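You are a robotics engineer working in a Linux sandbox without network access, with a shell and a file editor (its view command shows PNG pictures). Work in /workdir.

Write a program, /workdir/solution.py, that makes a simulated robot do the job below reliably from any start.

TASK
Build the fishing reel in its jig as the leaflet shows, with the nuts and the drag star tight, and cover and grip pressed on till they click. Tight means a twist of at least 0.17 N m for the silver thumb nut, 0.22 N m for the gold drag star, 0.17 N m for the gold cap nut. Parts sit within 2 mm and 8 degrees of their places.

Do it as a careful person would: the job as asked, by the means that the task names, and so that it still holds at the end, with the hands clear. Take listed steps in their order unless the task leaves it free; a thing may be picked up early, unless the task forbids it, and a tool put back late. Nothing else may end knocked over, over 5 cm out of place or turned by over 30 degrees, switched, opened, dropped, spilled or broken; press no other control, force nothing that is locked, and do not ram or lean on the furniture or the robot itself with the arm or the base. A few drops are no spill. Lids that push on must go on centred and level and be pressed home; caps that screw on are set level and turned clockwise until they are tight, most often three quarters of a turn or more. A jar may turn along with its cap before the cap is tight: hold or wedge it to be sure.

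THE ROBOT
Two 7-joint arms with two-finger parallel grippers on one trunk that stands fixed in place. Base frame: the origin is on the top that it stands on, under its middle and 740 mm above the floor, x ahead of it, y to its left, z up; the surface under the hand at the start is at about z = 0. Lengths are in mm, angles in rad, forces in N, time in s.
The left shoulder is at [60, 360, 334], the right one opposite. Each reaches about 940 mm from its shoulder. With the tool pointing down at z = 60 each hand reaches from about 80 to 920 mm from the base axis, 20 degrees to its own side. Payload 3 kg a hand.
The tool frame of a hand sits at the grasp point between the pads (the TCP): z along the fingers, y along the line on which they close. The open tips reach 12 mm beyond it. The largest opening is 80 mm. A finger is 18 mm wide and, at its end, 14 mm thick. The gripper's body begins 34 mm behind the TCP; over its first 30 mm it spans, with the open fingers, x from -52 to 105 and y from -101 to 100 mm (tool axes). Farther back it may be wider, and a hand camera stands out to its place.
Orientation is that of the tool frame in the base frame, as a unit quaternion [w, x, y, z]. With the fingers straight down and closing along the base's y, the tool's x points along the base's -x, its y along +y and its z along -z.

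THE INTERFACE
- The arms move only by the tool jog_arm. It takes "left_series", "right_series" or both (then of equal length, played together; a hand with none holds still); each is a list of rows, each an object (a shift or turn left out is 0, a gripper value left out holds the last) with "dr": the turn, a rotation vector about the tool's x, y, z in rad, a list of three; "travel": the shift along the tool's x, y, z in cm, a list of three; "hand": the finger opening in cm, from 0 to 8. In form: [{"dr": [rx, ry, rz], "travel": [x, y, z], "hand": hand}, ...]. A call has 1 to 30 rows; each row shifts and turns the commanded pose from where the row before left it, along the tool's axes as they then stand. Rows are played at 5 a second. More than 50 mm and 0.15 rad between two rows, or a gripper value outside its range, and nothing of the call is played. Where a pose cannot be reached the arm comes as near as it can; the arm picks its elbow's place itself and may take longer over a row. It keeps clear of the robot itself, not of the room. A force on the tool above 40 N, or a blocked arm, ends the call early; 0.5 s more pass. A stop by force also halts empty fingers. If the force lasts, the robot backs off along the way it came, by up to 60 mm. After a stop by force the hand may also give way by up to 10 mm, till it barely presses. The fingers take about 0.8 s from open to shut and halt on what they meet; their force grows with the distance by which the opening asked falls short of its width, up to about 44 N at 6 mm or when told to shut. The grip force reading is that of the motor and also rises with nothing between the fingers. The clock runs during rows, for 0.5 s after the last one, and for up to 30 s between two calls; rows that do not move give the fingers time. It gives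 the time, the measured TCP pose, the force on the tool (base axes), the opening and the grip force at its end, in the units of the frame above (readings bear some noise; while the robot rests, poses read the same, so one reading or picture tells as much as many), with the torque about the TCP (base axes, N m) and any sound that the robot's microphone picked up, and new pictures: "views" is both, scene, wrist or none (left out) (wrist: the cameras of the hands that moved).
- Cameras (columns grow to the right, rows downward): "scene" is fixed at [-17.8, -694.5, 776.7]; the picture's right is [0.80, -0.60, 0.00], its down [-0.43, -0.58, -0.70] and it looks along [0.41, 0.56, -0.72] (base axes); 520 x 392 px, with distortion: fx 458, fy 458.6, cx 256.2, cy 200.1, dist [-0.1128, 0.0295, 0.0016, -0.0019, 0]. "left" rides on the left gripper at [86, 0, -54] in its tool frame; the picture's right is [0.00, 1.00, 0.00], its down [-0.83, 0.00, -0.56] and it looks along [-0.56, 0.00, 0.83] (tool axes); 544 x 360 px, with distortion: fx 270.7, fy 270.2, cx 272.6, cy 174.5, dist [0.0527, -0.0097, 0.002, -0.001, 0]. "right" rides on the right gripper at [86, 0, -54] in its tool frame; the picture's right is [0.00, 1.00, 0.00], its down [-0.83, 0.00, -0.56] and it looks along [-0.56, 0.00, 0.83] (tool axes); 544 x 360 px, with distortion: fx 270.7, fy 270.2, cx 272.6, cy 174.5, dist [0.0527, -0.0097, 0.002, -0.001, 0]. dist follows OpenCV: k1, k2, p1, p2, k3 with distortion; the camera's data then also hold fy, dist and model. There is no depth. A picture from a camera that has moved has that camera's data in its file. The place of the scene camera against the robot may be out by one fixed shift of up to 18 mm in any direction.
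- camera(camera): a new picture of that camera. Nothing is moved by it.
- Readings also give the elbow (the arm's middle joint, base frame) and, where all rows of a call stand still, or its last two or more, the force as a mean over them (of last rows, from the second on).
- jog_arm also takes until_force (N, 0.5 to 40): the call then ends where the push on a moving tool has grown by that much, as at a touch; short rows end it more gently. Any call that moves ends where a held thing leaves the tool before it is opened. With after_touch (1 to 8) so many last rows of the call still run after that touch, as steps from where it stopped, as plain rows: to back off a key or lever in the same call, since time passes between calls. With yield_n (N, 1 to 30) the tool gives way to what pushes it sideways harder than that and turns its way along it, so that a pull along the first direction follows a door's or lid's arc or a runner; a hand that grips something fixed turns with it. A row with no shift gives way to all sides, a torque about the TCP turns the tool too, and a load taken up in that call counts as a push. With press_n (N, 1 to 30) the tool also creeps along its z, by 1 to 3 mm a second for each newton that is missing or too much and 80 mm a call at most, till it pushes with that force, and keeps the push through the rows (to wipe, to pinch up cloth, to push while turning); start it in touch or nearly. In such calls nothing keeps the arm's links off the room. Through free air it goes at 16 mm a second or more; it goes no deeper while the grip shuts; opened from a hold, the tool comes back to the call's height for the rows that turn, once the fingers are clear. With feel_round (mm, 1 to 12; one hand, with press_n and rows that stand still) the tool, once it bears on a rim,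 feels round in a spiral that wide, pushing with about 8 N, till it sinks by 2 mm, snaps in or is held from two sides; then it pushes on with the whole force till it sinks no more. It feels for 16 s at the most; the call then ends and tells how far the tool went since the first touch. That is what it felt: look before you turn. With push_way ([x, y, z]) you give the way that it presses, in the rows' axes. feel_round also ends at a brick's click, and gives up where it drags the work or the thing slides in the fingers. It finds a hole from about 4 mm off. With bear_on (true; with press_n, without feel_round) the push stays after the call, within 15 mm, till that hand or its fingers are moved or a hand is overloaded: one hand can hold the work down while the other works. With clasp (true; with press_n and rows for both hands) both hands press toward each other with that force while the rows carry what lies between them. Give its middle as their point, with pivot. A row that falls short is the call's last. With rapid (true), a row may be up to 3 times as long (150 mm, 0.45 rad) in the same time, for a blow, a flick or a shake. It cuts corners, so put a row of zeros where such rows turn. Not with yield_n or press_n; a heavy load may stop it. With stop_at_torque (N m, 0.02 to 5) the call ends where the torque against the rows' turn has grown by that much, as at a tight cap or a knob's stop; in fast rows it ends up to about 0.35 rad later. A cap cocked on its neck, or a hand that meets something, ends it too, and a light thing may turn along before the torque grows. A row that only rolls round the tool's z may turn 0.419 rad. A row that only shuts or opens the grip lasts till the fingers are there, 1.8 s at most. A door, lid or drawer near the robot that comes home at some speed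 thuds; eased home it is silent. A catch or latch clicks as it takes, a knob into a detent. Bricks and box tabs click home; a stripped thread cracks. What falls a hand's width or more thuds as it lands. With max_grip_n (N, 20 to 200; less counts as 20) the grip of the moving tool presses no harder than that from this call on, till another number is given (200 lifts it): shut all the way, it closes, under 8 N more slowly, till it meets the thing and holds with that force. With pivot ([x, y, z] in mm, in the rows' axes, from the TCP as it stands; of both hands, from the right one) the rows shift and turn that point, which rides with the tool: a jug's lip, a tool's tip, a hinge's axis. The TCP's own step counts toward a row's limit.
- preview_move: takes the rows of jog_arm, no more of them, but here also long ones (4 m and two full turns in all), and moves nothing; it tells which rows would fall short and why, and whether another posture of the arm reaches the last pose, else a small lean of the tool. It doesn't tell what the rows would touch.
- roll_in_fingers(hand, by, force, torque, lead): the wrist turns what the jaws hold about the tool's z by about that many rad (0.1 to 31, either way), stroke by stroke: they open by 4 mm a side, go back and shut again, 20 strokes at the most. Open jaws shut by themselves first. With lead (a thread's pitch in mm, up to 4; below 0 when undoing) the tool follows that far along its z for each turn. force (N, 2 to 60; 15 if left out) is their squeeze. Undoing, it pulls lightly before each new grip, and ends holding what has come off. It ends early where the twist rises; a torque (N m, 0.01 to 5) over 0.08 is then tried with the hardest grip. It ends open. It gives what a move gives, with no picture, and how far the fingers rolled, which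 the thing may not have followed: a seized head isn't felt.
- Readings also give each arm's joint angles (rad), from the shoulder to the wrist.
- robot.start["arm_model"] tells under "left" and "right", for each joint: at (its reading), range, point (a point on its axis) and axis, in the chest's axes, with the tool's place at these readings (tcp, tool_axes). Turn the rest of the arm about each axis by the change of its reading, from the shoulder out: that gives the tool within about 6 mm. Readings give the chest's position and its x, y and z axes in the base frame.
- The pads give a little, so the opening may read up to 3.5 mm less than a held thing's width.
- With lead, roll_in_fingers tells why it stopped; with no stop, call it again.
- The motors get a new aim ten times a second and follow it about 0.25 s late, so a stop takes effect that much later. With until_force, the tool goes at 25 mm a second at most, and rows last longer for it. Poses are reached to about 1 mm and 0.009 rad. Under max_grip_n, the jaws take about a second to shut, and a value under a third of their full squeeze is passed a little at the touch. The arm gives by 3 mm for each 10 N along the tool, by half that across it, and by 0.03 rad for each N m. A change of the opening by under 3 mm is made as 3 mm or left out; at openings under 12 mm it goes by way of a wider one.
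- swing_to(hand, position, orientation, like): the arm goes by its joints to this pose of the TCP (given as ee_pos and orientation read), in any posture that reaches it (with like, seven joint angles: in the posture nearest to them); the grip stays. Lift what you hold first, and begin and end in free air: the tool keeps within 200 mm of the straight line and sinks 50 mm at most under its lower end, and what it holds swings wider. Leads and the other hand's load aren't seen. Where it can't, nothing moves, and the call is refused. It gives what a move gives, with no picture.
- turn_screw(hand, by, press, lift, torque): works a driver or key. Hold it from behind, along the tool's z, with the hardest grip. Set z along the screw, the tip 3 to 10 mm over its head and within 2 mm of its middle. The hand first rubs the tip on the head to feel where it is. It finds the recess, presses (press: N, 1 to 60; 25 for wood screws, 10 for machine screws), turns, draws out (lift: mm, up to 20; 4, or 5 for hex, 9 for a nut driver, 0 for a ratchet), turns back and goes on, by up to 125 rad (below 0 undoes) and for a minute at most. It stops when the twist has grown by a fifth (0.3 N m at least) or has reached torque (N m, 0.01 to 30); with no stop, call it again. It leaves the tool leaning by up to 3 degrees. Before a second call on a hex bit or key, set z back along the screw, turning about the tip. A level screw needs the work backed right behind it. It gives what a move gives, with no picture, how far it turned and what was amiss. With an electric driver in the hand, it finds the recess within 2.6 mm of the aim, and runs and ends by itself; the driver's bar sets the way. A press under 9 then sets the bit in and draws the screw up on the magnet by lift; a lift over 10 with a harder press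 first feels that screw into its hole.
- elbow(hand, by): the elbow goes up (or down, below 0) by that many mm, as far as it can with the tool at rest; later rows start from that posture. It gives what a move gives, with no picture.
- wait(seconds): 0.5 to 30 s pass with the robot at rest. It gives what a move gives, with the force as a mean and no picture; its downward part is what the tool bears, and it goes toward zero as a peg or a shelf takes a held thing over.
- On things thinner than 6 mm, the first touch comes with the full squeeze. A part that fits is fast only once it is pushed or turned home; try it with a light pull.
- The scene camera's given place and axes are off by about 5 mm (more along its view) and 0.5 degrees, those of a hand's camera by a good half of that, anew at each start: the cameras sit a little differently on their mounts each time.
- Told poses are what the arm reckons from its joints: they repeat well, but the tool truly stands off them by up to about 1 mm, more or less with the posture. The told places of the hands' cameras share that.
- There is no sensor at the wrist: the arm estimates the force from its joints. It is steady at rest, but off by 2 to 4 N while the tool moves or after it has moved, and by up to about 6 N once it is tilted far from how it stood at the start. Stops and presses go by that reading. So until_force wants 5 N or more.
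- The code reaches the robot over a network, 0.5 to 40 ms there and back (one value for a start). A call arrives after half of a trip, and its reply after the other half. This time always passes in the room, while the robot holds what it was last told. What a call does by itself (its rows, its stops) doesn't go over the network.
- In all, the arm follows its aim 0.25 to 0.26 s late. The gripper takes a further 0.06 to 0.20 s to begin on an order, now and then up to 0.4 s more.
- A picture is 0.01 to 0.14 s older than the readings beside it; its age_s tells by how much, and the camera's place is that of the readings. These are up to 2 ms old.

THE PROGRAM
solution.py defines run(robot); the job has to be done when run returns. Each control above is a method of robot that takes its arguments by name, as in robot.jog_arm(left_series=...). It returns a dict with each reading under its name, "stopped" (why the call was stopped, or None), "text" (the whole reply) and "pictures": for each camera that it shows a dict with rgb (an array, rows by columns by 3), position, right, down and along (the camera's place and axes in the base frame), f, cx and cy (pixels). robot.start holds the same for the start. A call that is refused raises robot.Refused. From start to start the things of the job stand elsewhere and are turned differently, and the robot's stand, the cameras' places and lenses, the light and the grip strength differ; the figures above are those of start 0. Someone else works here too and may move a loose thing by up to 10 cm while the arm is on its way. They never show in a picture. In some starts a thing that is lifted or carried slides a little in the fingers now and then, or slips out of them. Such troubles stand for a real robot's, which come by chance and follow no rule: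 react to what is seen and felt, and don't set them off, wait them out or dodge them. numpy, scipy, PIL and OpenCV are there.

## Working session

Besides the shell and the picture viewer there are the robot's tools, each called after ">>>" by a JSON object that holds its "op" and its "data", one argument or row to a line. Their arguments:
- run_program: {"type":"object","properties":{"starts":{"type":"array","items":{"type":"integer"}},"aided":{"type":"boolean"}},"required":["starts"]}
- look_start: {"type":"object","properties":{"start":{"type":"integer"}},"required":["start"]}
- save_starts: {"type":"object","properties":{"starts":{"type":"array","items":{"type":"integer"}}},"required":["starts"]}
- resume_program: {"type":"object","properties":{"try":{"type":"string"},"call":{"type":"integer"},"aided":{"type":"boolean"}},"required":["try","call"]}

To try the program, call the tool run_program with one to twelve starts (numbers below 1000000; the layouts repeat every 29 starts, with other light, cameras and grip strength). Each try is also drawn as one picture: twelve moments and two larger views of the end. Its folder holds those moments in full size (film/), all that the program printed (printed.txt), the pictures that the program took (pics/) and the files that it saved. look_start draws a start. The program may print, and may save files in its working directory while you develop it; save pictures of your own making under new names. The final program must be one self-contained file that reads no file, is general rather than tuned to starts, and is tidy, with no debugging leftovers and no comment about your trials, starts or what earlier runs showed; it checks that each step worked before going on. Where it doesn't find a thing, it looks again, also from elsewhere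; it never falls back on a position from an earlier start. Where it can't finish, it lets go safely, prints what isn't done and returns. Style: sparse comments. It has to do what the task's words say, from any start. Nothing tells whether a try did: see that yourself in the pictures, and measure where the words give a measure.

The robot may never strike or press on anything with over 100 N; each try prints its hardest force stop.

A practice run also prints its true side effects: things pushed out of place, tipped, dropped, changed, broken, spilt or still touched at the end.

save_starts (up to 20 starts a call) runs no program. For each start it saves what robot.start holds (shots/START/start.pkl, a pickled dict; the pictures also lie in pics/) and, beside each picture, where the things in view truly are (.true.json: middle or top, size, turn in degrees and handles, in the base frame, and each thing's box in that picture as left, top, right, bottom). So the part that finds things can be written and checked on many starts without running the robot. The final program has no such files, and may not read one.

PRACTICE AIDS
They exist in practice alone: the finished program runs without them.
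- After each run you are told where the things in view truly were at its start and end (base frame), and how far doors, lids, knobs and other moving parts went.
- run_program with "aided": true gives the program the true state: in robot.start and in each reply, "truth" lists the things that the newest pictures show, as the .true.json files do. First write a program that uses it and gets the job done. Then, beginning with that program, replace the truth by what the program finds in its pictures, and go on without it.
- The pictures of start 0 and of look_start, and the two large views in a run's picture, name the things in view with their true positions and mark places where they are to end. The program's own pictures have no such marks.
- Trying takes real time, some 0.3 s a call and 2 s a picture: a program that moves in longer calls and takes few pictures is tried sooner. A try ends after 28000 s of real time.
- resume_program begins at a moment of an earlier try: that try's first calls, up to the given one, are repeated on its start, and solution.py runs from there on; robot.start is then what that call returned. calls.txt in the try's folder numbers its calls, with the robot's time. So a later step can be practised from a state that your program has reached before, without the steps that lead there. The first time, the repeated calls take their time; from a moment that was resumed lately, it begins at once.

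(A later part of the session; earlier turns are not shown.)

```bash
cd /workdir/dev; cat work.py
```

```text
class Fitting:
    """One step of the leaflet, and how far it has got."""

    def __init__(self, step, bench):
        self.step, self.kind, self.bench, self.room = step, step.kind, bench, bench.room
        self.planner = Planner(bench.arms, self.room)
        self.host = next(thing for thing in self.room.built if thing.kind == step.host)
        self.depth = step.entry - step.seat
        self.part = self.plan = self.twin = self.left_at = None
        self.fast, self.regrasps, self.regrips, self.patience = False, 0, 0, 24
        self.doubts, self.room.voids = [], []
        for arm in bench.arms:
            arm.shunned, arm.clicks, arm.daring = [], 0, 0

    @property
    def seat(self):
        at = apply(self.host.pose, np.array([*self.step.at, self.step.entry - self.host.pose[2, 3]]))
        return pose([*at[:2], self.step.seat]) @ spin(yaw_of(self.host.pose))

    def complete(self):
        trouble = None
        while self.patience > 0:
            self.patience -= 1
            try:
                if trouble:
                    self.recover()
                trouble = None
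                if self.left_at is None:
                    self.fetch()
                elif self.verify():
                    return
            except Trouble as cause:
                log("TROUBLE", cause)  #D
                trouble = cause
        self.recover()
        raise trouble or Trouble(f"the {self.kind} does not go into its place")

    def recover(self):
        """Get the hands empty and clear."""
        for arm in self.bench.arms:
            arm.call("wait", seconds=1.0)
            part, slipped = arm.load, arm.lost_load
            if slipped or (arm.shut and not part):
                arm.let_go(0)
            arm.withdraw()
            if slipped and self.left_at is None:
                self.bench.missing.append(part.kind)
                self.bench.look_round(arm.tool[:3, 3])
            elif arm.load:
                self.left_at = None
                self.set_down(arm)

    def fetch(self):
        """Bring the part to its place, or else to one where it can be taken better."""
        loose = [part for part in self.room.parts if part.kind == self.kind]
        if not loose:
            self.patience -= 3
            return self.bench.search(self.kind)
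        part = self.part = self.part if self.part in loose else loose[0]
        views = self.bench.inspect(part)
        if not views:
            self.bench.look_round(part.middle)
            return self.room.voids.append(part.middle)
        for view in views: note(view, "inspect", [part])  #D
        t0 = time.process_time()  #D
        plan, direct = self.choose(part)
        log("plan", part.kind, part.middle, np.degrees(tilt_of(part.pose)), off_truth(part), direct, plan.cost, plan.arm.hand, "drop", plan.drop, "hold", plan.hold[:3, 3], "lean", np.degrees(np.arcsin(plan.hold[2, 0])), "cpu", time.process_time() - t0)  #D
        self.pick(part, plan, views)
        if direct:
            self.plan, self.twin = plan, inv(self.seat) @ plan.goal
            self.mount()
        else:
            self.set_down(plan.arm)

    def choose(self, part):
        """A plan, and whether it ends on the reel. What must go on level is taken there only from a level rest."""
        screw = self.step.finish == "screw"
        if tilt_of(part.pose) < 0.05 or self.regrasps > 2 or not (screw or self.kind == "head plate"):
            goals = self.seat @ twins(self.kind, 36 if screw else None)
            roll = (2 if self.kind in SPINS else 1.2) * STROKE * screw
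            plan = self.planner.plan(part, goals, self.step.lean, self.step.drop, self.depth + 20, roll, 9 + 3 * self.regrasps)
            if plan:
                return plan, True
        for down in downs_of(part):
            goals, prices = self.planner.rest_goals(part, down)
            plan = self.planner.plan(part, goals, drop=3, prices=prices)
            if plan:
                return plan, False
        raise Trouble(f"the {self.kind} cannot be taken hold of")

    def pick(self, part, plan, earlier):
        arm, part.pose = plan.arm, plan.pick @ inv(plan.hold)
        arm.grip(plan.gap)
        views = self.bench.stereo(arm, shifted(plan.pick, Z * HOVER), plan.pick_joints, part.middle, [part])
        before, (fit, shown) = self.bench.shown(part, earlier)[0], self.bench.shown(part, views[-1:])
        doubted = sum(np.linalg.norm(part.middle - place) < 5 for place in self.doubts)
        log("  there?", before, fit, shown, vanished(part, views[-1:]), doubted)  #D
        if shown > 0.3 and doubted < int(fit < 0.5 * before) + vanished(part, views[-1:]):
            note(views[-1], "moved", [part])  #D
            self.doubts.append(part.middle)
            raise Trouble(f"the {self.kind} seems to have been moved")
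        self.bench.review(views, part)
        self.bench.shown(part, earlier + views)
        before = part.middle  #D
        settle(part, earlier + views, self.room, [0.8] * len(earlier) + [0.08] * len(views))
        log("  pick shift", part.middle - before, "tilt", np.degrees(tilt_of(part.pose)), off_truth(part), "q", quality(part, views), [sharpness(part.shape, part.pose, [v]) for v in earlier + views])  #D
        for view in views: note(view, "pick", [part])  #D
        arm.shunned.append(plan.pick_joints)
        arm.take(part, plan.hold, plan.width)
        arm.shunned.pop()
        arm.move(shifted(arm.aim, Z * HOVER), step=12)

    def set_down(self, arm):
        part, (goal, q) = arm.load, self.planner.put_down(arm)
        arm.hover_over(goal @ inv(arm.load_pose), q, 25)
        arm.has_slid(arm.look())
        tool, height = goal @ inv(arm.load_pose), arm.aim[2, 3]
        arm.move(pose([*tool[:2, 3], height], tool[:3, :3]), shifted(tool, Z * 10), until_force=12)
        arm.jog(shifted(tool, -Z * 2), step=2, until_force=6)
        log("  set down", goal[:3, 3], arm.tool[2, 3] - tool[2, 3])  #D
        part.pose, self.regrasps = goal, self.regrasps + 1
        self.room.parts.append(part)
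        arm.let_go(height)

    def find_host(self, views, stiffness=0.7):
        """Fit the reel to these pictures: it has some play in its jig, and turns a little when a thread is tightened."""
        room, host, arm = self.room, self.host, self.plan.arm
        group = [host] if host.kind == "crank" else room.built
        body = [thing for thing in group if thing is host or thing is not self.part and thing.kind not in ("star", "crank")]
        before = host.pose  #D
        for view in views:
            held = [Thing(self.kind, view.tool @ arm.load_pose)] if arm.load else []
            view.screen(held + [thing for thing in room.built if thing.middle[2] > host.pose[2, 3] and thing not in body])
        shape, place = Assembly(body, host.pose), host.pose
        spread, reaches = (1, 1, 0.5, 0.001, 0.001, 0.03), (3, 2, 1.5, 1.5)
        if host.kind == "tail plate":
            jig = refine(room.jig.shape, room.jig.pose, views, (1, 1, 0.5, 0.001, 0.001, 0.003), reaches, 0.08)
            place, room.jig.pose = jig @ inv(room.jig.pose) @ place, jig
        fits = [refine(shape, place @ spin(deg(angle)), views, spread, reaches, 0.08) for angle in (0, -3, 3, -6, 6)]
        marks = [sharpness(shape, fit, views) - stiffness * abs(yaw_of(fit @ inv(place))) for fit in fits]
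        change = refine(shape, fits[np.argmax(marks)], views, spread, reaches[2:], 0.08) @ inv(host.pose)
        for thing in group:
            thing.pose = change @ thing.pose
        log("  host", host.kind, host.pose[:3, 3] - before[:3, 3], np.degrees(rotvec(host.pose[:3, :3] @ before[:3, :3].T)), marks, "yaw", np.degrees(yaw_of(host.pose)), off_truth(host))  #D
        for view in views: note(view, "host", body)  #D

    def mount(self):
        arm, clear = self.plan.arm, self.depth + self.step.clear
        hover, q = arm.lowest_hover(self.seat @ self.twin @ inv(arm.load_pose), self.plan.place_joints, clear + 17)
        views = self.bench.stereo(arm, hover, q, self.seat[:3, 3] + Z * self.depth, [self.host, self.room.jig])
        self.left_at, self.fast = clear, False
        arm.has_slid(views[-1])
        self.find_host(views)
        for _ in range(3):
            tool = self.seat @ self.twin @ inv(arm.load_pose)
            over = pose([*tool[:2, 3], max(arm.aim[2, 3], tool[2, 3] + clear)], tool[:3, :3])
            arm.move(over, shifted(tool, Z * clear), step=5, until_force=10)
            if not arm.has_slid(arm.look()):
                break
        self.insert()

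    def insert(self):
        """Lower the held part onto its seat, feeling for the way in where it bears on a rim, and make it fast."""
        arm, finish, part = self.plan.arm, self.step.finish, self.part
        tool, clear = self.seat @ self.twin @ inv(arm.load_pose), self.depth + self.step.clear
        release = 0 if finish else max(self.plan.drop, 3)
        inside = tool[2, 3] + max(self.depth - 1.5, release + 1.5)
        for _ in range(4):
            if arm.lower(tool[2, 3] + release) or arm.tool[2, 3] < inside or not arm.feel(tool[:2, 3]):
                break
        log("  inserted", arm.tool[:3, 3] - tool[:3, 3], "drop", self.plan.drop, "inside", inside - tool[2, 3])  #D
        if arm.tool[2, 3] > inside + 2.5 * (finish == "screw"):
            raise Trouble(f"the {self.kind} does not go in")
        *aside, self.left_at = (arm.tool - tool)[:3, 3]
        arm.load, part.pose, self.fast = None, shifted(self.seat @ self.twin, np.array([*aside, 0])), False
        self.room.built.append(part)
        self.fast = arm.screw(part, self.plan.hold, self.plan.width) if finish == "screw" else not finish
        arm.let_go(tool[2, 3] + clear + 17)
        if finish == "click":
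            arm.press(self.seat[:3, 3] + Z * part.shape.high[2], 24 * (self.kind == "cover"))
            self.fast = arm.clicks > 0

    def locate(self, views):
        """Where close pictures show the part on its seat or over it, and whether it is over it."""
        part, arm = self.part, self.plan.arm
        self.room.remove(part)
        part.pose = self.seat
        self.room.built.append(part)
        for slope in (50, 35):
            views += self.bench.scout.look_at(part.middle, 160, views, slope, None if len(views) > 1 else [arm], [part])
        if not views:
            raise Trouble(f"the {self.kind} cannot be looked at")
        views = views[-2:]
        self.find_host(views, 0.1 if self.step.finish == "screw" else 0.7)
        part.pose = self.seat
        self.bench.shown(part, views)
        turns = spin(deg(np.arange(0, 72, 3) if self.kind == "star" else np.zeros(1)))
        places = shifted(part.pose @ turns, np.arange(0, min(self.left_at + 12, self.depth + 8), 1.5)[:, None, None] * Z)
        evidence, most, shown = tally(part.shape, places.reshape(-1, 4, 4), views).reshape(3, len(places), -1)
        scores = evidence / np.maximum(most, 1) * np.minimum(shown, 1)
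        places, tilt = places[np.arange(len(places)), scores.argmax(1)], 0.06 if self.kind == "crank" else 0.02
        fits = [refine(part.shape, places[k], views, (0.7, 0.7, 0.5, tilt, tilt, 0.03), (3, 2, 1.5))
                for k in (0, *(2 + np.argsort(-scores.max(1)[2:])[:4]))]
        fits = fits[:1] + [fit for fit in fits[1:] if fit[2, 3] > self.step.seat + 3]
        marks = np.array([likeness(self.kind, fit, views) for fit in fits])
        best = (marks - 0.05 * (np.arange(len(fits)) > 0)).argmax()
        log("  check", [f[2, 3] - self.step.seat for f in fits], marks, best, fits[best][:3, 3] - self.seat[:3, 3], "true", off_truth(Thing(self.kind, fits[best])))  #D
        for view in views: note(view, "check", [Thing(self.kind, fits[best])])  #D
        return fits[best] if marks[best] > 0.33 else None, bool(best)

    def verify(self):
        """Whether the part is home; if it is not, go on with it from where it is."""
        part, views = self.part, []
        place, hanging = self.locate(views)
        if place is None:
            place, hanging = self.locate(views)
        if place is None:
            self.left_at = None
            if self.strayed() or not self.fast:
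                return False
            self.bench.keep(part, self.room.built)
            place, hanging = part.pose, False
        out_of_reach = place[2, 3] - self.step.seat < self.plan.drop - 1 or self.regrips > 2
        if (self.fast and out_of_reach) if hanging else (self.fast or not self.step.finish):
            if self.kind in ("star", "crank"):
                part.pose = pose(self.seat[:3, 3]) @ spin(yaw_of(place))
            if self.kind == "head plate":
                self.room.built[-1] = Thing("frame", part.pose)
            return True
        self.regrip(place)
        return False

    def strayed(self):
        """Count the part as missing; whether it then turns up near the reel."""
        self.bench.lose(self.part)
        self.room.voids.append(self.part.middle)
        known = list(self.room.parts)
        self.bench.look_round(self.part.middle)
        return any(self.bench.inspect(part) for part in list(self.room.parts) if part.kind == self.kind and part not in known)

    def regrip(self, place):
        arm, part, self.regrips = self.plan.arm, self.part, self.regrips + 1
        if self.kind == "star":
            self.twin = spin(-(yaw_of(self.seat @ self.twin @ inv(place)) % STROKE)) @ self.twin
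        part.pose = shifted(self.seat @ self.twin, place[:3, 3] - self.seat[:3, 3])
        arm.grip(self.plan.width + 7)
        arm.hover_over(part.pose @ self.plan.hold, self.plan.place_joints, 35)
        arm.take(part, self.plan.hold, self.plan.width)
        self.insert()


def make_bench(robot):
    room, readings = Room(), dict(robot.start)
    left, right = (Hand(robot, readings, hand, room) for hand in ("left", "right"))
    left.other, right.other = right, left
    return Bench([left, right], room)


def retire(arm):
    """Let go of anything that is still held, as low as possible, and take the hand away."""
    with suppress(Trouble):
        if arm.load:
            arm.lower(15)
    with suppress(Trouble):
        if arm.load or arm.shut:
            arm.let_go(0)
        arm.withdraw()
        arm.park()


def run(robot):
    bench, todo = make_bench(robot), list(STEPS)
    try:
        bench.learn()
        while todo:
            Fitting(todo[0], bench).complete()
            todo.pop(0)
        print("The reel is built.")
    except Exception as trouble:
        print(f"Stopped: {trouble}. Not fitted: {', '.join(step.kind for step in todo)}.")
    for arm in bench.arms:
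        retire(arm)
```

```bash
cd /workdir/dev; cat bench.py grasp.py
```

```text
class Bench:
    """Keeps track of where things are."""

    def __init__(self, arms, room):
        self.arms, self.room, self.scout = arms, room, Scout(arms, room)
        self.missing = LARGE + SMALL

    def overview(self, shift):
        views = []
        for arm in self.arms:
            for x, y, headings in ((310, 230, [0, 20, -20]), (430, 300, [90, -90, 180])):
                tools = view_poses(np.array([x + shift, arm.side * (y + shift), 0.0]), [480, 430], [10, 0], headings)
                for tool, q in list(zip(*self.scout.stances(arm, tools, (0.0,))[:2]))[:1]:
                    views += self.scout.look_from(arm, tool, q)
        return views

    def find_fixtures(self, views):
        room, (x, y) = self.room, self.room.jig.pose[:2, 3]
        for view in views:
            view.screen([room.jig, *room.trunk])
        room.boards = [find_fixture(kind, x + np.arange(-90, 220, 15), y + side * np.arange(180, 400, 15), (-10, 0, 10), views)
                       for kind, side in (("left board", 1), ("right board", -1))]
        room.leaflet = find_fixture("leaflet", x + np.arange(100, 330, 15), y + np.arange(-200, 200, 15), (-8, 0, 8), views,
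                                    pose(rot=turn(X * np.pi / 2)))
        for view in views:
            view.screen([room.jig, room.leaflet, *room.trunk])
        room.mat = find_mat(views, room.jig.pose[:3, 3])

    def learn(self):
        room, views = self.room, []
        for arm in self.arms:
            arm.jog(shifted(arm.tool, Z * max(0, 400 - arm.tool[2, 3])))
        for arm in sorted(self.arms, key=lambda a: a.side * a.tool[1, 3]):
            arm.park()
        for shift in (0, -50, 50):
            views += self.overview(shift)
            room.jig = find_fixture("jig", range(150, 480, 12), range(-250, 350, 12), (0, 30, 60), views)
            if quality(room.jig, views)[0] > 0.45:
                break
        else:
            raise Trouble("the jig is not to be seen")
        self.find_fixtures(views)
        for arm in self.arms:
            close = []
            for distance, slope in [(190, 35), (190, 35), (180, 10), (260, 45), (190, 35), (230, 25), (200, 45), (200, 20)]:
                close += self.scout.look_at(room.jig.pose[:3, 3] + 60 * Z, distance, close, slope, [arm], [room.jig])
                if len(close) >= 5 and calibrate(room.jig, close) > 0.3:
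                    break
            else:
                raise Trouble("the jig does not look as it should")
        self.find_fixtures(views)
        room.built.append(Thing("tail plate", room.jig.pose))
        self.search()

    def claim(self, views):
        """Look for the missing parts in these pictures."""
        for _ in range(3 if views else 0):
            for kinds in [[kind] for kind in LARGE if kind in self.missing] + [[kind for kind in self.missing if kind in SMALL]]:
                for part in find_parts(kinds, views, self.room) if kinds else ():
                    self.keep(part, self.room.parts)
                    log("  found", part.kind, part.middle, np.degrees(tilt_of(part.pose)), part.score, off_truth(part))  #D

    def search(self, kind=None):
        """Look all over the bench for a missing part, or for all of them."""
        for offset in (0, 40, 20):
            if kind in self.missing if kind else self.missing:
                log("  survey for", kind, self.missing)  #D
                self.claim(self.scout.survey(offset=offset))
        if kind in self.missing:
            self.room.voids.clear()

    def look_round(self, place):
        views = []
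        for _ in range(3):
            views += self.scout.look_at([*place[:2], 10], 300, views, 20)
        self.claim(views)

    def lose(self, part):
        self.room.remove(part)
        self.missing.append(part.kind)

    def keep(self, part, group):
        self.missing.remove(part.kind)
        group.append(part)

    def shown(self, thing, views):
        for view in views:
            view.screen(self.room.things([thing]), thing)
        return quality(thing, views)

    def review(self, views, target):
        """Follow any neighbour of the target that these pictures show to have been moved."""
        for part in [p for p in self.room.parts if p is not target and np.linalg.norm(p.middle - target.middle) < 130]:
            if self.shown(part, views)[1] > 0.7 and vanished(part, views):
                self.lose(part)
                for found in find_parts([part.kind], views, self.room):
                    log("  review", part.kind, part.middle, found.middle)  #D
                    if 10 < np.linalg.norm(found.middle - part.middle) < 120:
                        self.keep(found, self.room.parts)
                        raise Trouble(f"the {part.kind} was moved")
                self.keep(part, self.room.parts)

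    def inspect(self, part):
        """Find the part afresh in close pictures, and return them; none if it is not there."""
        views = []
        for slope in (40, 15, 40)[:2 + (self.room.plain_floor(part, part) is None or tilt_of(part.pose) > 0.1)]:
            views += self.scout.look_at(part.middle, 150 + part.shape.radius, views, slope, without=[part])
        self.lose(part)
        for found in find_parts([part.kind], views, self.room, part.middle) if views else ():
            self.shown(found, views)
            if sharpness(part.shape, settle(found, views, self.room).pose, views) > 0.08:
                part.pose = found.pose
                self.keep(part, self.room.parts)
                self.review(views, part)
                return views
        for view in views: note(view, "gone", [part])  #D
        log("  gone", part.kind, part.middle, off_truth(part))  #D
        return []

    def stereo(self, arm, tool, q, target, without=()):
        """Two pictures of the target with the hand turned alike: one from aside, then one from the tool pose."""
        shifts = lattice(range(-75, 76, 25), range(-75, 76, 25), [10, 40, 80, 120]).reshape(-1, 3)
        tools = shifted(tool, np.vstack([np.zeros(3), shifts]))
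        joints, slack = arm.chain.solve(tools, q, rounds=20)
        ways = unit(from_tools(tools, CAMERA[None])[:, 0] - target)
        rim = target + np.vstack([14 * np.eye(3), -14 * np.eye(3)[:2]])
        screens = [t for t in self.room.things(without) if np.linalg.norm(t.middle - target) < 120 + t.shape.radius]
        worth = np.minimum(np.arccos(np.clip(ways @ ways[0], -1, 1)), 0.55) + 0.3 * ways[:, 2]
        worth += self.scout.sees(arm, joints, tools, rim, screens).mean(1) - np.linalg.norm(tools[:, :3, 3] - target, axis=1) / 600
        worth[(slack < 0.05) | (arm.free_room(joints, arm.other.home) < 18)] = -np.inf
        views = self.scout.look_from(arm, tools[worth.argmax()], joints[worth.argmax()]) if worth.max() > -np.inf else []
        arm.other.park()
        arm.travel(joints[0], tool)
        return views + [arm.look()]
# How far the hand moves with a sideways push on a thread, in mm for each newton.
GIVE = np.array([0.1, 0.1, 0])


class Hand(Arm):
    """An arm, and what it does with its fingers."""

    def close_on(self, kind, width, force=GENTLE):
        self.grip(0, force)
        if not -3.5 < self.gap - width < 2:
            raise Trouble(f"the {kind} is not held as it should be")

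    def take(self, part, hold, width):
        """Come down on the part and grip it."""
        tool = part.pose @ hold
        self.move(shifted(tool, Z * 30), shifted(tool, Z * 12), until_force=12)
        self.jog(tool, step=3, until_force=8)
        if self.tool[2, 3] - tool[2, 3] > 2.5:
            raise Trouble(f"something is in the way at the {part.kind}")
        self.close_on(part.kind, width)
        log("  gap", self.gap, width, self.read("finger_force"), (inv(tool) @ self.tool)[:3, 3], self.read("contact_force"))  #D
        self.room.remove(part)
        held = inv(self.tool) @ part.pose
        self.load, self.load_gap, self.load_down = part, self.gap, -tool[2, :3]
        self.load_pose = self.load_seen = shifted(held, Y * (inv(hold)[1, 3] - held[1, 3]))
        view = self.look()
        if part.kind == "head plate":
            view.screen([])
            turned = turned_to_holes(view.tool @ self.load_pose, [view], SHAFT, np.arange(-15, 15.1, 0.5))
            log("  holes", np.degrees(yaw_of(turned @ inv(view.tool @ self.load_pose))))  #D
            self.load_pose = self.load_seen = inv(view.tool) @ turned
        self.has_slid(view, (X, -X))
        self.load_seen = self.fit_load(view, self.load_seen)

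    def fit_load(self, view, guess):
        spread, reaches = (0.5, 0.3, 1, 0.003, 0.04, 0.003), (3, 2, 1.5, 1.5)
        return inv(view.tool) @ refine(self.load.shape, view.tool @ guess, [view], spread, reaches, 0.01, axes=view.tool)

    def has_slid(self, view, ways=None):
        """Whether the picture shows the load to have slid between the pads, as by its weight; if so, follow it."""
        shape, ways = self.load.shape, unit(np.array(ways or (self.load_down, -view.tool[2, :3])) * [1, 0, 1])
        view.screen([])
        guesses = shifted(self.load_seen, np.vstack([np.outer(np.arange(2, 13), way) for way in ways]))
        likeliest = np.argsort(-total(shape, view.tool @ guesses, [view]))[:3]
        fits = [self.fit_load(view, guess) for guess in (self.load_seen, *guesses[likeliest])]
        marks = np.array([likeness(self.load.kind, view.tool @ fit, [view]) for fit in fits]) - [0, 0.1, 0.1, 0.1]
        seen = fits[marks.argmax()]
        before, now = (apply(view.tool @ place, shape.corners) for place in (self.load_seen, seen))
        shift, pixels = (np.linalg.norm(d, axis=1).mean() for d in (now - before, view.project(now) - view.project(before)))
        log("   held", (now - before).mean(0) @ view.tool[:3, :3], "px", pixels, marks, "true", off_truth(Thing(self.load.kind, view.tool @ self.load_pose), view.tool))  #D
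        note(view, "held", [Thing(self.load.kind, view.tool @ seen)])  #D
        if shift < 2 or pixels < 3:
            return False
        log("   SLID")  #D
        self.load_pose, self.load_seen = seen @ inv(self.load_seen) @ self.load_pose, seen
        return True

    def let_go(self, height):
        """Open the fingers a little, and rise to the height."""
        self.load = None
        self.grip(max(self.gap + 7, 13))
        self.jog(shifted(self.aim, Z * max(10, height - self.aim[2, 3])), step=12, until_force=15)

    def withdraw(self):
        for _ in range(5):
            if self.tool_room(self.tool[None])[0] > 12:
                break
            self.jog(shifted(self.aim, Z * 30), step=10, until_force=15)

    def lowest_hover(self, tool, q, rise):
        """The lowest free place over the tool pose, and the posture for it."""
        tools = shifted(tool, (rise + np.arange(0, 130, 8.0))[:, None] * Z)
        joints, slack = self.chain.solve(tools, q, rounds=20)
        ok = (self.free_room(joints, self.other.home) > 12) & (slack > 0.03)
        best = ok.argmax() if ok.any() else max((slack > 0.03).sum() - 1, 0)
        return tools[best], joints[best]

    def hover_over(self, tool, q, rise):
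        hover, q = self.lowest_hover(tool, q, rise)
        self.other.park()
        self.travel(q, hover)

    def lower(self, height):
        """Go straight down; False if the load bears on something before."""
        for _ in range(12):
            reply = self.jog(shifted(self.aim, Z * (height - self.aim[2, 3])), step=2, until_force=8)  #D-reply
            level = self.tool[2, 3]
            log("   lower", level - height, self.read("contact_force"), bool(reply["stopped"]), heard(reply))  #D
            if level < height + 1:
                return True
            self.jog(shifted(self.aim, Z * (level - 2.5 - self.aim[2, 3])), step=1.25)
            if self.tool[2, 3] > level - 1:
                break
        return False

    def feel(self, centre):
        """Bear lightly on the rim and circle outward until the load sinks."""
        level, angles = self.tool[2, 3], np.sqrt(np.arange(20, 1000, 14.0))
        spiral = centre + np.c_[np.cos(angles), np.sin(angles)] * angles[:, None] * 0.1
        for arc in np.array_split(spiral, len(spiral) // 3):
            self.jog(*pose(np.c_[arc, np.full(len(arc), level - 2.2)], self.aim[:3, :3]))
            if self.tool[2, 3] < level - 1.1:
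                log("   felt", self.tool[:2, 3] - centre, self.read("contact_force"))  #D
                self.jog(pose([*self.tool[:2, 3], level - 2.2], self.aim[:3, :3]))
                return True
        log("   felt nothing")  #D
        self.jog(pose([*centre, level - 1], self.aim[:3, :3]), step=1)
        return False

    def press(self, top, gap):
        """Push on the point with upright fingertips until it clicks."""
        tool = pose(top + Z * 12, align(self.aim[:3, 2], -Z) @ self.aim[:3, :3])
        self.grip(gap)
        self.hover_over(tool, self.joints, 30)
        self.move(shifted(tool, Z * 12), until_force=10)
        self.jog(tool, step=3, until_force=7)
        pushes = 0
        for _ in range(20):
            reply = self.jog(shifted(self.aim, -Z))
            log("   press", self.tool[:3, 3] - tool[:3, 3], self.read("contact_force"), heard(reply), reply["stopped"])  #D
            pushes += self.clicks > 0
            if pushes > 2 or reply["stopped"] or self.read("contact_force")[2] > 33:
                break
        self.jog(shifted(self.aim, Z * 45), step=10)

    def leeway(self, part, hold, gap):
        """The angles, clockwise round the part, between which the open hand is free to turn."""
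        angles = deg(np.arange(-216, 217, 8))
        q = self.joints - np.outer(angles, np.eye(7)[6])
        free = (self.chain.slack(q)[:, 6] > 0.45) & (self.link_room(q, self.other.joints) > 2)
        free &= self.room.hand_room(part.pose @ spin(-angles) @ hold, gap, self.room.points([part]))[0] > 3
        spans = ndimage.label(free | (np.abs(angles - STROKE / 2) < STROKE / 2 + 0.01))[0]
        angles = angles[spans == spans[len(angles) // 2]]
        return max(angles[0], angles[-1] - 3 * STROKE), angles[-1]

    def roll(self, part, hold, start, end, pace, **options):
        """Turn round the part from one (angle, height) to another; returns where it ended, and whether by a stop."""
        angles, heights = np.linspace(start, end, int(abs(end[0] - start[0]) / pace) + 2)[1:].T
        arc = shifted(part.pose @ spin(-angles) @ hold, Z * heights[:, None])
        pivot = (inv(hold)[:3, 3] * [1, 1, 0]).tolist()
        stopped = bool(self.jog(*arc, twist=0.45, pivot=pivot, rapid=pace > 0.15, **options)["stopped"])
        return np.array([end[0] + yaw_of(arc[-1] @ inv(self.tool)), end[1]]), stopped

    def wrench(self, part, hold, start, end):
        """Turn a star in short pushes; it is tight when its arms begin to roll out from between the pads."""
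        gap, stages = self.gap, np.linspace(start, end, int((end[0] - start[0]) / 0.145) + 2)
        for last, stage in zip(stages, stages[1:]):
            at = self.roll(part, hold, last, stage, 0.15)[0]
            log("    push", np.degrees(at[0]), self.gap, self.read("finger_force"), self.read("torque")[2])  #D
            if self.gap < gap - 1.1:
                return at, True
        return at, False

    def grip_anew(self, part, hold, start, end, width, force):
        """Open, turn back and grip again. A sideways push while it grips shows where the thread's axis really is."""
        pushes = self.read("contact_force")
        self.grip(width + 8)
        pushes -= self.read("contact_force")
        part.pose = shifted(part.pose, pushes * GIVE)
        if self.roll(part, hold, start, end, 0.42)[1] or self.link_room(self.joints, self.other.joints)[0] < -15:
            raise Trouble(f"the hand cannot turn round the {part.kind}")
        self.aim, idle = shifted(self.aim, (self.tool - self.aim)[:3, 3] / 2), self.read("contact_force")
        self.close_on(part.kind, width, force)
        part.pose = shifted(part.pose, (self.read("contact_force") - idle) * GIVE)
        DEV["side"] = pushes[:2], (self.read("contact_force") - idle)[:2]  #D

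    def screw(self, part, hold, width):
        """Run the part down its thread in quick strokes, then tighten it till the pads slip. Returns whether that was felt."""
        (pitch, force), (low, high) = THREADS[part.kind], self.leeway(part, hold, width + 8)
        lead, at = pitch / TURN, np.array([0, (self.tool - part.pose @ hold)[2, 3]])
        needed, turned, stops = TURN * (6 if at[1] > 4.5 * pitch else at[1] / pitch - 0.7), 0.0, 0
        log("  screw", np.degrees([low, high]), at[1], self.joints); first = part.pose  #D
        while turned < needed + TURN * (3 if stops < 5 else 0.4):
            easy = max(needed - 0.3 * TURN - turned, 0)
            start = np.array([low + ((turned - low + 0.05) % STROKE - 0.1) * (part.kind in SPINS), lead * max(needed - turned, 0)])
            end = start + max(min(high - start[0], easy if easy > 0.1 else STROKE), 0.3) * np.array([1, -lead - 0.2])
            self.grip_anew(part, hold, at, start, width, GENTLE if easy > 0.1 else force)
            if easy > 0.1:
                at, stopped = self.roll(part, hold, start, end, 0.42)
            elif part.kind in SPINS:
                at, stopped = self.wrench(part, hold, start, end)
                if stopped:
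                    log("   tight at", (turned + at[0] - start[0]) / TURN, peek(self, part.kind, True))  #D
                    return True
            else:
                at, stopped = self.roll(part, hold, start, end, 0.13, **({"stop_at_torque": 0.28} if stops < 3 else {}))
                stops += stopped or stops >= 3
            turned += max(at[0] - start[0], 0.02)
            log("   stroke", np.degrees(start[0]), np.degrees(at[0] - start[0]), stopped, turned / TURN, self.gap, self.read("finger_force"), DEV["side"], (part.pose - first)[:2, 3], self.read("torque")[2], (self.tool - part.pose @ hold)[2, 3], peek(self, part.kind, easy <= 0.1 or turned < 5))  #D
        return stops >= 3
```

```bash
cd /workdir/dev; cat plan.py steps.py; cat /tmp/t72.out
```

```text
Plan = namedtuple("Plan", "cost arm width gap pick pick_joints goal place_joints drop hold")
RISES = np.array([0, 3, 6, 10, 14, 18, 23, 28, 34, 41, 50, 62, 76, 92, 110.0])
HOVER, STROKE = 45.0, deg(72)


@cache
def holds_of(kind, site, lean):
    """The site's frames, and the ways to set the leaning pads on it: cost, tool pose, and the frames that allow it."""
    frames = pose([*site.at, 0]) @ spin(deg(site.azimuths))
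    offsets = lattice(np.arange(-9, 10, 3), [0], np.arange(site.low - 10, site.high + 13, 1.5)).reshape(-1, 3)
    tools = pose(offsets, turn(Y * deg(lean)) @ DOWN)
    line = into_tools(tools, np.arange(site.low + 0.25, site.high, 0.5)[:, None] * Z)
    touch = (np.abs(line[..., 0]) < 7.5) & (np.abs(line[..., 2] - 2) < 9.6)
    share = np.minimum(touch.sum(1) / 2 / min(site.high - site.low, 15), 1)
    middle = (line * touch[..., None]).sum(1) / np.maximum(touch.sum(1), 1)[:, None]
    costs = site.cost + 3 * (1 - share) + 0.08 * np.abs(middle[:, 0]) + 0.04 * np.abs(middle[:, 2] - 2)
    holds = []
    for i in sorted(np.flatnonzero(share > 0.4), key=lambda i: costs[i]):
        fits = hand_distance(into_tools(frames @ tools[i], shape_of(kind).shell), site.width + 4).min(1) > 1.4
        holds += [(costs[i], tools[i], fits)] * bool(fits.any())
    return frames, holds


def downs_of(part):
    """Ways for a part to rest: as usual, else on its side."""
    sides = [down for down in part.shape.rests if abs(down @ usual_down(part.kind)) < 0.5]
    return usual_down(part.kind), *[down if part.kind in SPINS else unit(down * [1, 0, 1]) for down in sides[:1]]


def squeeze_cost(room, over):
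    return np.where((room > 0.8) & (over > 0.3), 0.5 * np.maximum(0, 4 - room) ** 1.5 + np.maximum(0, 2 - over), np.inf)


class Planner:
    """Finds an arm and a hold with which a part can be both picked up and set down."""

    def __init__(self, arms, room):
        self.arms, self.room = arms, room

    def reach(self, arm, tools, rise, roll=0.0):
        """Postures for the tool poses from which the arm can rise and roll on, and their costs."""
        flat = tools.reshape(-1, 4, 4)
        q, cost = np.zeros((len(flat), 7)), np.full(len(flat), np.inf)
        stretch = np.linalg.norm(flat[:, :3, 3] - arm.chain.point[0], axis=1)
        ok = (flat[:, 2, 2] < -0.4) & (stretch < 900)
        if ok.any():
            q[ok], cost[ok] = arm.postures(flat[ok])
        cost += np.maximum(0, stretch - 600) / 200
        for goals in (shifted(flat, Z * rise), flat @ spin(roll))[:1 + bool(roll)]:
            ok = np.isfinite(cost)
            if ok.any():
                there, slack = arm.chain.solve(goals[ok], q[ok], rounds=16)
                fine = (slack > 0.05) & (arm.link_room(there, arm.other.home) > 2)
                cost[ok] += np.where(fine, 4 * np.maximum(0, 0.25 - slack), np.inf)
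        return q.reshape(*tools.shape[:-2], 7), cost.reshape(tools.shape[:-2])

    def swept(self, tools, gap, points, rises):
        """The cost of each tool pose at each rise, for a hand that comes straight down to it."""
        room, over = self.room.hand_room(shifted(tools[:, None], rises[:, None] * Z).reshape(-1, 4, 4), gap, points, 6.0)
        room = np.minimum.accumulate(room.reshape(len(tools), -1)[:, ::-1], 1)[:, ::-1]
        return squeeze_cost(room, over.reshape(room.shape))

    def pick_costs(self, tools, width, part, others):
        gaps = np.minimum(width + np.array([14, 7]), 80)
        costs = [self.swept(tools, gap, np.vstack([others, part.points]), np.array([0, 12, 27, HOVER]))[:, 0] for gap in gaps]
        shut = self.swept(tools, width, others, np.zeros(1))[:, 0]
        return np.min(costs, 0) + shut / 2, gaps[np.argmin(costs, 0)]

    def place_costs(self, tools, width, others, drop, roll, limit=np.inf):
        gap, costs = min(width + 6, 80), np.full((len(tools), len(RISES)), np.inf)
        ok = self.swept(tools, gap, others, RISES[RISES <= drop][-1:])[:, 0] < limit
        if ok.any():
            costs[ok] = self.swept(tools[ok], gap, others, RISES) + np.where(RISES <= drop, 0.06 * RISES, np.inf)
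            for angle in np.linspace(0, roll, 4)[1:] if roll else ():
                costs[ok, 0] = np.maximum(costs[ok, 0], self.swept(tools[ok] @ spin(angle), gap, others, RISES[:1])[:, 0])
        return costs.min(1), RISES[costs.argmin(1)]

    def plan(self, part, goals, lean=0, drop=0, rise=HOVER, roll=0.0, limit=np.inf, prices=0.0):
        """The best way to bring the part to one of the goals, or None."""
        uphill = np.arctan2(part.pose[2, 1], part.pose[2, 0]) * (part.kind not in SPINS)
        starts, best = part.pose @ spin(uphill) @ twins(part.kind), None
        others = self.room.points([part])
        ends = [others[cKDTree(places[:, :3, 3]).query(others)[0] < 260] for places in (starts, goals)]
        leans = [0] if roll else (-8, *range(-180, 180, 15))
        for price, site, slant in sorted((site.cost + abs(slant - lean) / 20, site, slant) for site in SITES[part.kind] for slant in leans):
            frames = pose([*site.at, 0]) @ spin(deg(site.azimuths))
            sides = [places[:, None] @ frames for places in (starts, goals)]
            rough = [side @ pose(Z * site.high, turn(Y * deg(slant)) @ DOWN) for side in sides]
            if price >= limit or not ((rough[0][..., 2, 2] < -0.4).any(0) & (rough[1][..., 2, 2] < -0.4).any(0)).any():
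                continue
            picks = np.array([self.reach(arm, rough[0], HOVER)[1] for arm in self.arms])
            if np.isinf(picks).all():
                continue
            later, places = map(np.array, zip(*(self.reach(arm, rough[1], rise, roll) for arm in self.arms)))
            places += np.reshape(prices, (-1, 1))
            for cost, hold, fits in holds_of(part.kind, site, slant)[1]:
                cost += price - site.cost
                if roll and hold[0, 3]:
                    continue
                up, down = costs = picks + np.where(fits, 0, np.inf), places.copy()
                gap, fall = np.zeros(up.shape[1:]), np.zeros(down.shape[1:])
                for k in np.argsort([np.isfinite(side).sum() for side in costs]):
                    least = (cost + costs[k] + costs[1 - k].min(1, keepdims=True)).min(0)
                    use = least < limit
                    costs[k][:, ~use], tools = np.inf, sides[k][use] @ hold
                    if use.any():
                        if k:
                            extra, fall[use] = self.place_costs(tools, site.width, ends[1], drop, roll, limit - least[use])
                        else:
                            extra, gap[use] = self.pick_costs(tools, site.width, part, ends[0])
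                        costs[k][:, use] += extra
                totals = cost + up.min(1) + down.min(1)
                a, f = np.unravel_index(totals.argmin(), totals.shape)
                if totals[a, f] < limit:
                    s, g = up[a, :, f].argmin(), down[a, :, f].argmin()
                    q, check = self.reach(self.arms[a], sides[0][s, f] @ hold, HOVER)
                    if check < picks[a, s, f] + 2:
                        best = Plan(totals[a, f], self.arms[a], site.width, gap[s, f], sides[0][s, f] @ hold, q,
                                    goals[g], later[a][g, f], fall[g, f], frames[f] @ hold)
                        limit = best.cost - 0.15
                    else:
                        picks[a, s, f] += 1
        return best

    def spots(self, part, count=3):
        """Level free places in good reach of both arms."""
        cells = lattice(np.arange(150, 520, 15), self.room.jig.pose[1, 3] + np.arange(-360, 361, 15), [0]).reshape(-1, 3)
        size = np.linalg.norm(part.shape.high[:2] - part.shape.middle[:2]) + 6
        cells[:, 2] = self.room.floor(cells, size)
        points = self.room.points([part])
        free = cKDTree(points[points[:, 2] < 110, :2]).query(cells[:, :2])[0] - size
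        reach = np.array([np.linalg.norm((cells - arm.chain.point[0])[:, :2], axis=1) for arm in self.arms])
        worth = np.minimum(free, 60) - 0.3 * np.maximum(0, 350 - reach.min(0)) - 0.05 * np.maximum(0, reach.max(0) - 550)
        worth[(cells[:, 2] != self.room.floor(cells, -size)) | (cells[:, 2] > 10) | (free < 10)] = -np.inf
        spots = []
        while len(spots) < count and np.isfinite(worth).any():
            spots.append(cells[worth.argmax()])
            worth[np.linalg.norm(cells - spots[-1], axis=1) < 90] = -np.inf
        return np.array(spots)

    def rest_goals(self, part, down):
        """Poses in which to let the part go, and their prices: one that is turned far may fall the last of the way."""
        stance, shape, tips = pose(rot=align(down, -Z)), part.shape, [np.zeros(3)]
        corners = apply(stance, shape.corners - shape.centroid)
        feet = corners[corners[:, 2] < corners[:, 2].min() + 0.3]
        for way in (X, -X, Y, -Y)[:(2 + 2 * (part.kind in SPINS)) * int(abs(tilt_of(part.pose) - tilt_of(stance)) > 0.7)]:
            tips.append(np.cross(Z, way) * min(0.55 * np.arctan2((feet @ way).max(), -feet[0, 2]), deg(25)))
        alike = np.eye(4)[None] if abs(down[2]) > 0.9 or part.kind in SPINS else twins(part.kind, 2)
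        rots = (spin(deg(np.arange(0, 360, 30)))[:, None, None] @ pose(rot=turn(tips))[:, None] @ stance @ alike).reshape(-1, 4, 4)
        lift = rots[:, :3, :3] @ shape.middle * [-1, -1, 0] - from_tools(rots, shape.corners)[..., 2:].min(1) * Z
        goals = shifted(rots, self.spots(part)[:, None] + lift).reshape(-1, 4, 4)
        prices = 1.5 * (np.arange(len(goals) // len(alike)) % len(tips) > 0) + RANDOM.random(len(goals) // len(alike))
        if len(alike) > 1:
            righting = goals @ pose(shape.middle + 6 * X, turn(Y * deg(60)) @ DOWN)
            costs = np.array([self.reach(arm, righting, HOVER)[1] for arm in self.arms]).reshape(2, len(prices), -1)
            prices += np.minimum(costs.min(2), 5).sum(0) + np.minimum(costs.min((0, 2)), 10)
        return goals, np.repeat(prices, len(alike))

    def put_down(self, arm):
        """A free place for what the arm holds, and the posture for it."""
        part, others = arm.load, self.room.points()
        for down in (*downs_of(part), max(part.shape.rests, key=lambda d: -(arm.tool @ arm.load_pose)[2, :3] @ d)):
            goals, prices = self.rest_goals(part, down)
            tools = goals @ inv(arm.load_pose)
            q, cost = self.reach(arm, tools, HOVER)
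            ok = np.isfinite(cost)
            if ok.any():
                cost[ok] += self.place_costs(tools[ok], arm.gap, others, 3, 0)[0] + 0.1 * np.linalg.norm(q[ok] - arm.joints, axis=1)
                best = (cost + prices).argmin()
                if np.isfinite(cost[best]):
                    return goals[best], q[best]
        raise Trouble(f"there is no place to put the {part.kind} down")
# A line along which the pads may close on a part, and the directions from which they may do so.
Site = namedtuple("Site", "at width low high azimuths cost", defaults=((0,), 0.0))
AROUND, ACROSS = tuple(range(0, 360, 20)), (0, 180)
SITES = {
    "bush": [Site((0, 0), 22, 6.7, 16)],
    "spool": [Site((0, 0), 6.2, 72, 91), Site((0, 0), 71, 65, 67, cost=3)],
    "pillar": [Site((0, 0), 13, 40, 64)],
    "foot": [Site((0, 0), 57, 40, 64, ACROSS), *(Site(at, 13, 44, 64, AROUND, 4) for at in TUBES)],
    "head plate": [Site(SHAFT, 12, 25, 57, AROUND)],
    "nut": [Site((0, 0), 25, 4, 14)],
    "gear": [Site((0, 0), 34, 0, 10)],
    "pinion": [Site((0, 0), 13.6, 0, 12)],
    "black washer": [Site((0, 0), 30, 0, 2.5)],
    "steel washer": [Site((0, 0), 30, 0, 3)],
    "sleeve": [Site((0, 0), 18, 2, 17)],
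    "cover": [Site((0, 0), 43, 5, 25, ACROSS), Site((0, 0), 43, 5, 25, (20, 160, 200, 340), 1),
              Site((7.5, 0), 57, 5, 25, (70, 90, 110, 250, 270, 290), 4)],
    "star": [Site((7, 0), 52, 2, 10.7, ACROSS)],
    "crank": [*(Site((x, 0), 18, 0, 8, ACROSS, abs(x - 14) / 15) for x in (14, 0, 32)), Site(PIN, 5.6, 10, 29, AROUND, 9)],
    "cap": [Site((0, 0), 24.8, 0, 10.3)],
    "grip": [Site((0, 0), 26.8, 8, 28)],
}
SPINS = {"foot": 1, "head plate": 1, "cover": 1, "crank": 1, "star": 5}
REVERSIBLE = ("pillar", "foot", "gear", "pinion", "black washer", "steel washer")

# The leaflet's steps. Heights of the part's underside over the bench: where it ends, and where it meets its host's rim.
# It comes down from `clear` mm over that rim, with the hand leaning by about `lean`, and may fall the last `drop` mm.
Step = namedtuple("Step", "kind host at seat entry lean drop finish clear", defaults=(0, 0, None, 8))
STEPS = [
    Step("bush", "tail plate", (0, 0), 21, 27.5, -8),
    Step("spool", "tail plate", (0, 0), 24.3, 37, 15),
    Step("foot", "tail plate", (polar(44, 30)[0], 0), 27.6, 97.5, 60, 50),
    *(Step("pillar", "tail plate", at, 27.6, 111, 15, 25) for at in LONG_RODS),
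    Step("head plate", "tail plate", (0, 0), 91.7, 111, 15, clear=12),
    *(Step("nut", "frame", at, 101.7, 111, finish="screw") for at in LONG_RODS),
    Step("pinion", "frame", (0, 0), 101.7, 116, 30, 3),
    Step("gear", "frame", SHAFT, 101.7, 150, 30, 20),
    Step("black washer", "frame", SHAFT, 111.7, 150, 30, 15),
    Step("steel washer", "frame", SHAFT, 114.2, 150, 30, 15),
    Step("black washer", "frame", SHAFT, 117, 150, 30, 15),
    Step("sleeve", "frame", SHAFT, 119.5, 150, 30, 10),
    Step("cover", "frame", SHAFT, 101.7, 116, 15, finish="click"),
    Step("star", "frame", SHAFT, 137, 150, finish="screw"),
    Step("crank", "frame", SHAFT, 150.7, 157.7, 15, clear=15),
    Step("cap", "frame", SHAFT, 158.7, 167.4, finish="screw"),
    Step("grip", "crank", PIN, 158.7, 180.2, finish="click"),
]

# Pitch, and the squeeze at which the pads slip on the part at nearly twice the twist that it needs.
THREADS = {"nut": (1.0, 44), "star": (1.25, 32), "cap": (1.0, 44)}


def usual_down(kind):
    return X if kind == "foot" else -Z


@cache
def twins(kind, spins=None):
    """The turns of a part's own frame that leave it looking the same."""
    turns = spin(np.linspace(0, TURN, spins or SPINS.get(kind, 36), endpoint=False))
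    flip = pose(Z * shape_of(kind).high[2], turn(X * np.pi))
    return np.vstack([turns, flip @ turns]) if kind in REVERSIBLE else turns
1000 start45 grip (376,70) y-151  direct c1.4 right OK cpu11
1001 start37 grip (187,41) y-53  direct c1.1 right OK cpu10
1002 start29 foot (416,-39) y-12  rest c3.8 right OK cpu13
1003 start34 foot (373,489) y137  direct c2.2 left OK cpu2
1004 start38 foot (555,367) y58  direct c7.8 left OK cpu5
1005 start43 foot (331,396) y152  direct c3.3 left OK cpu2
```

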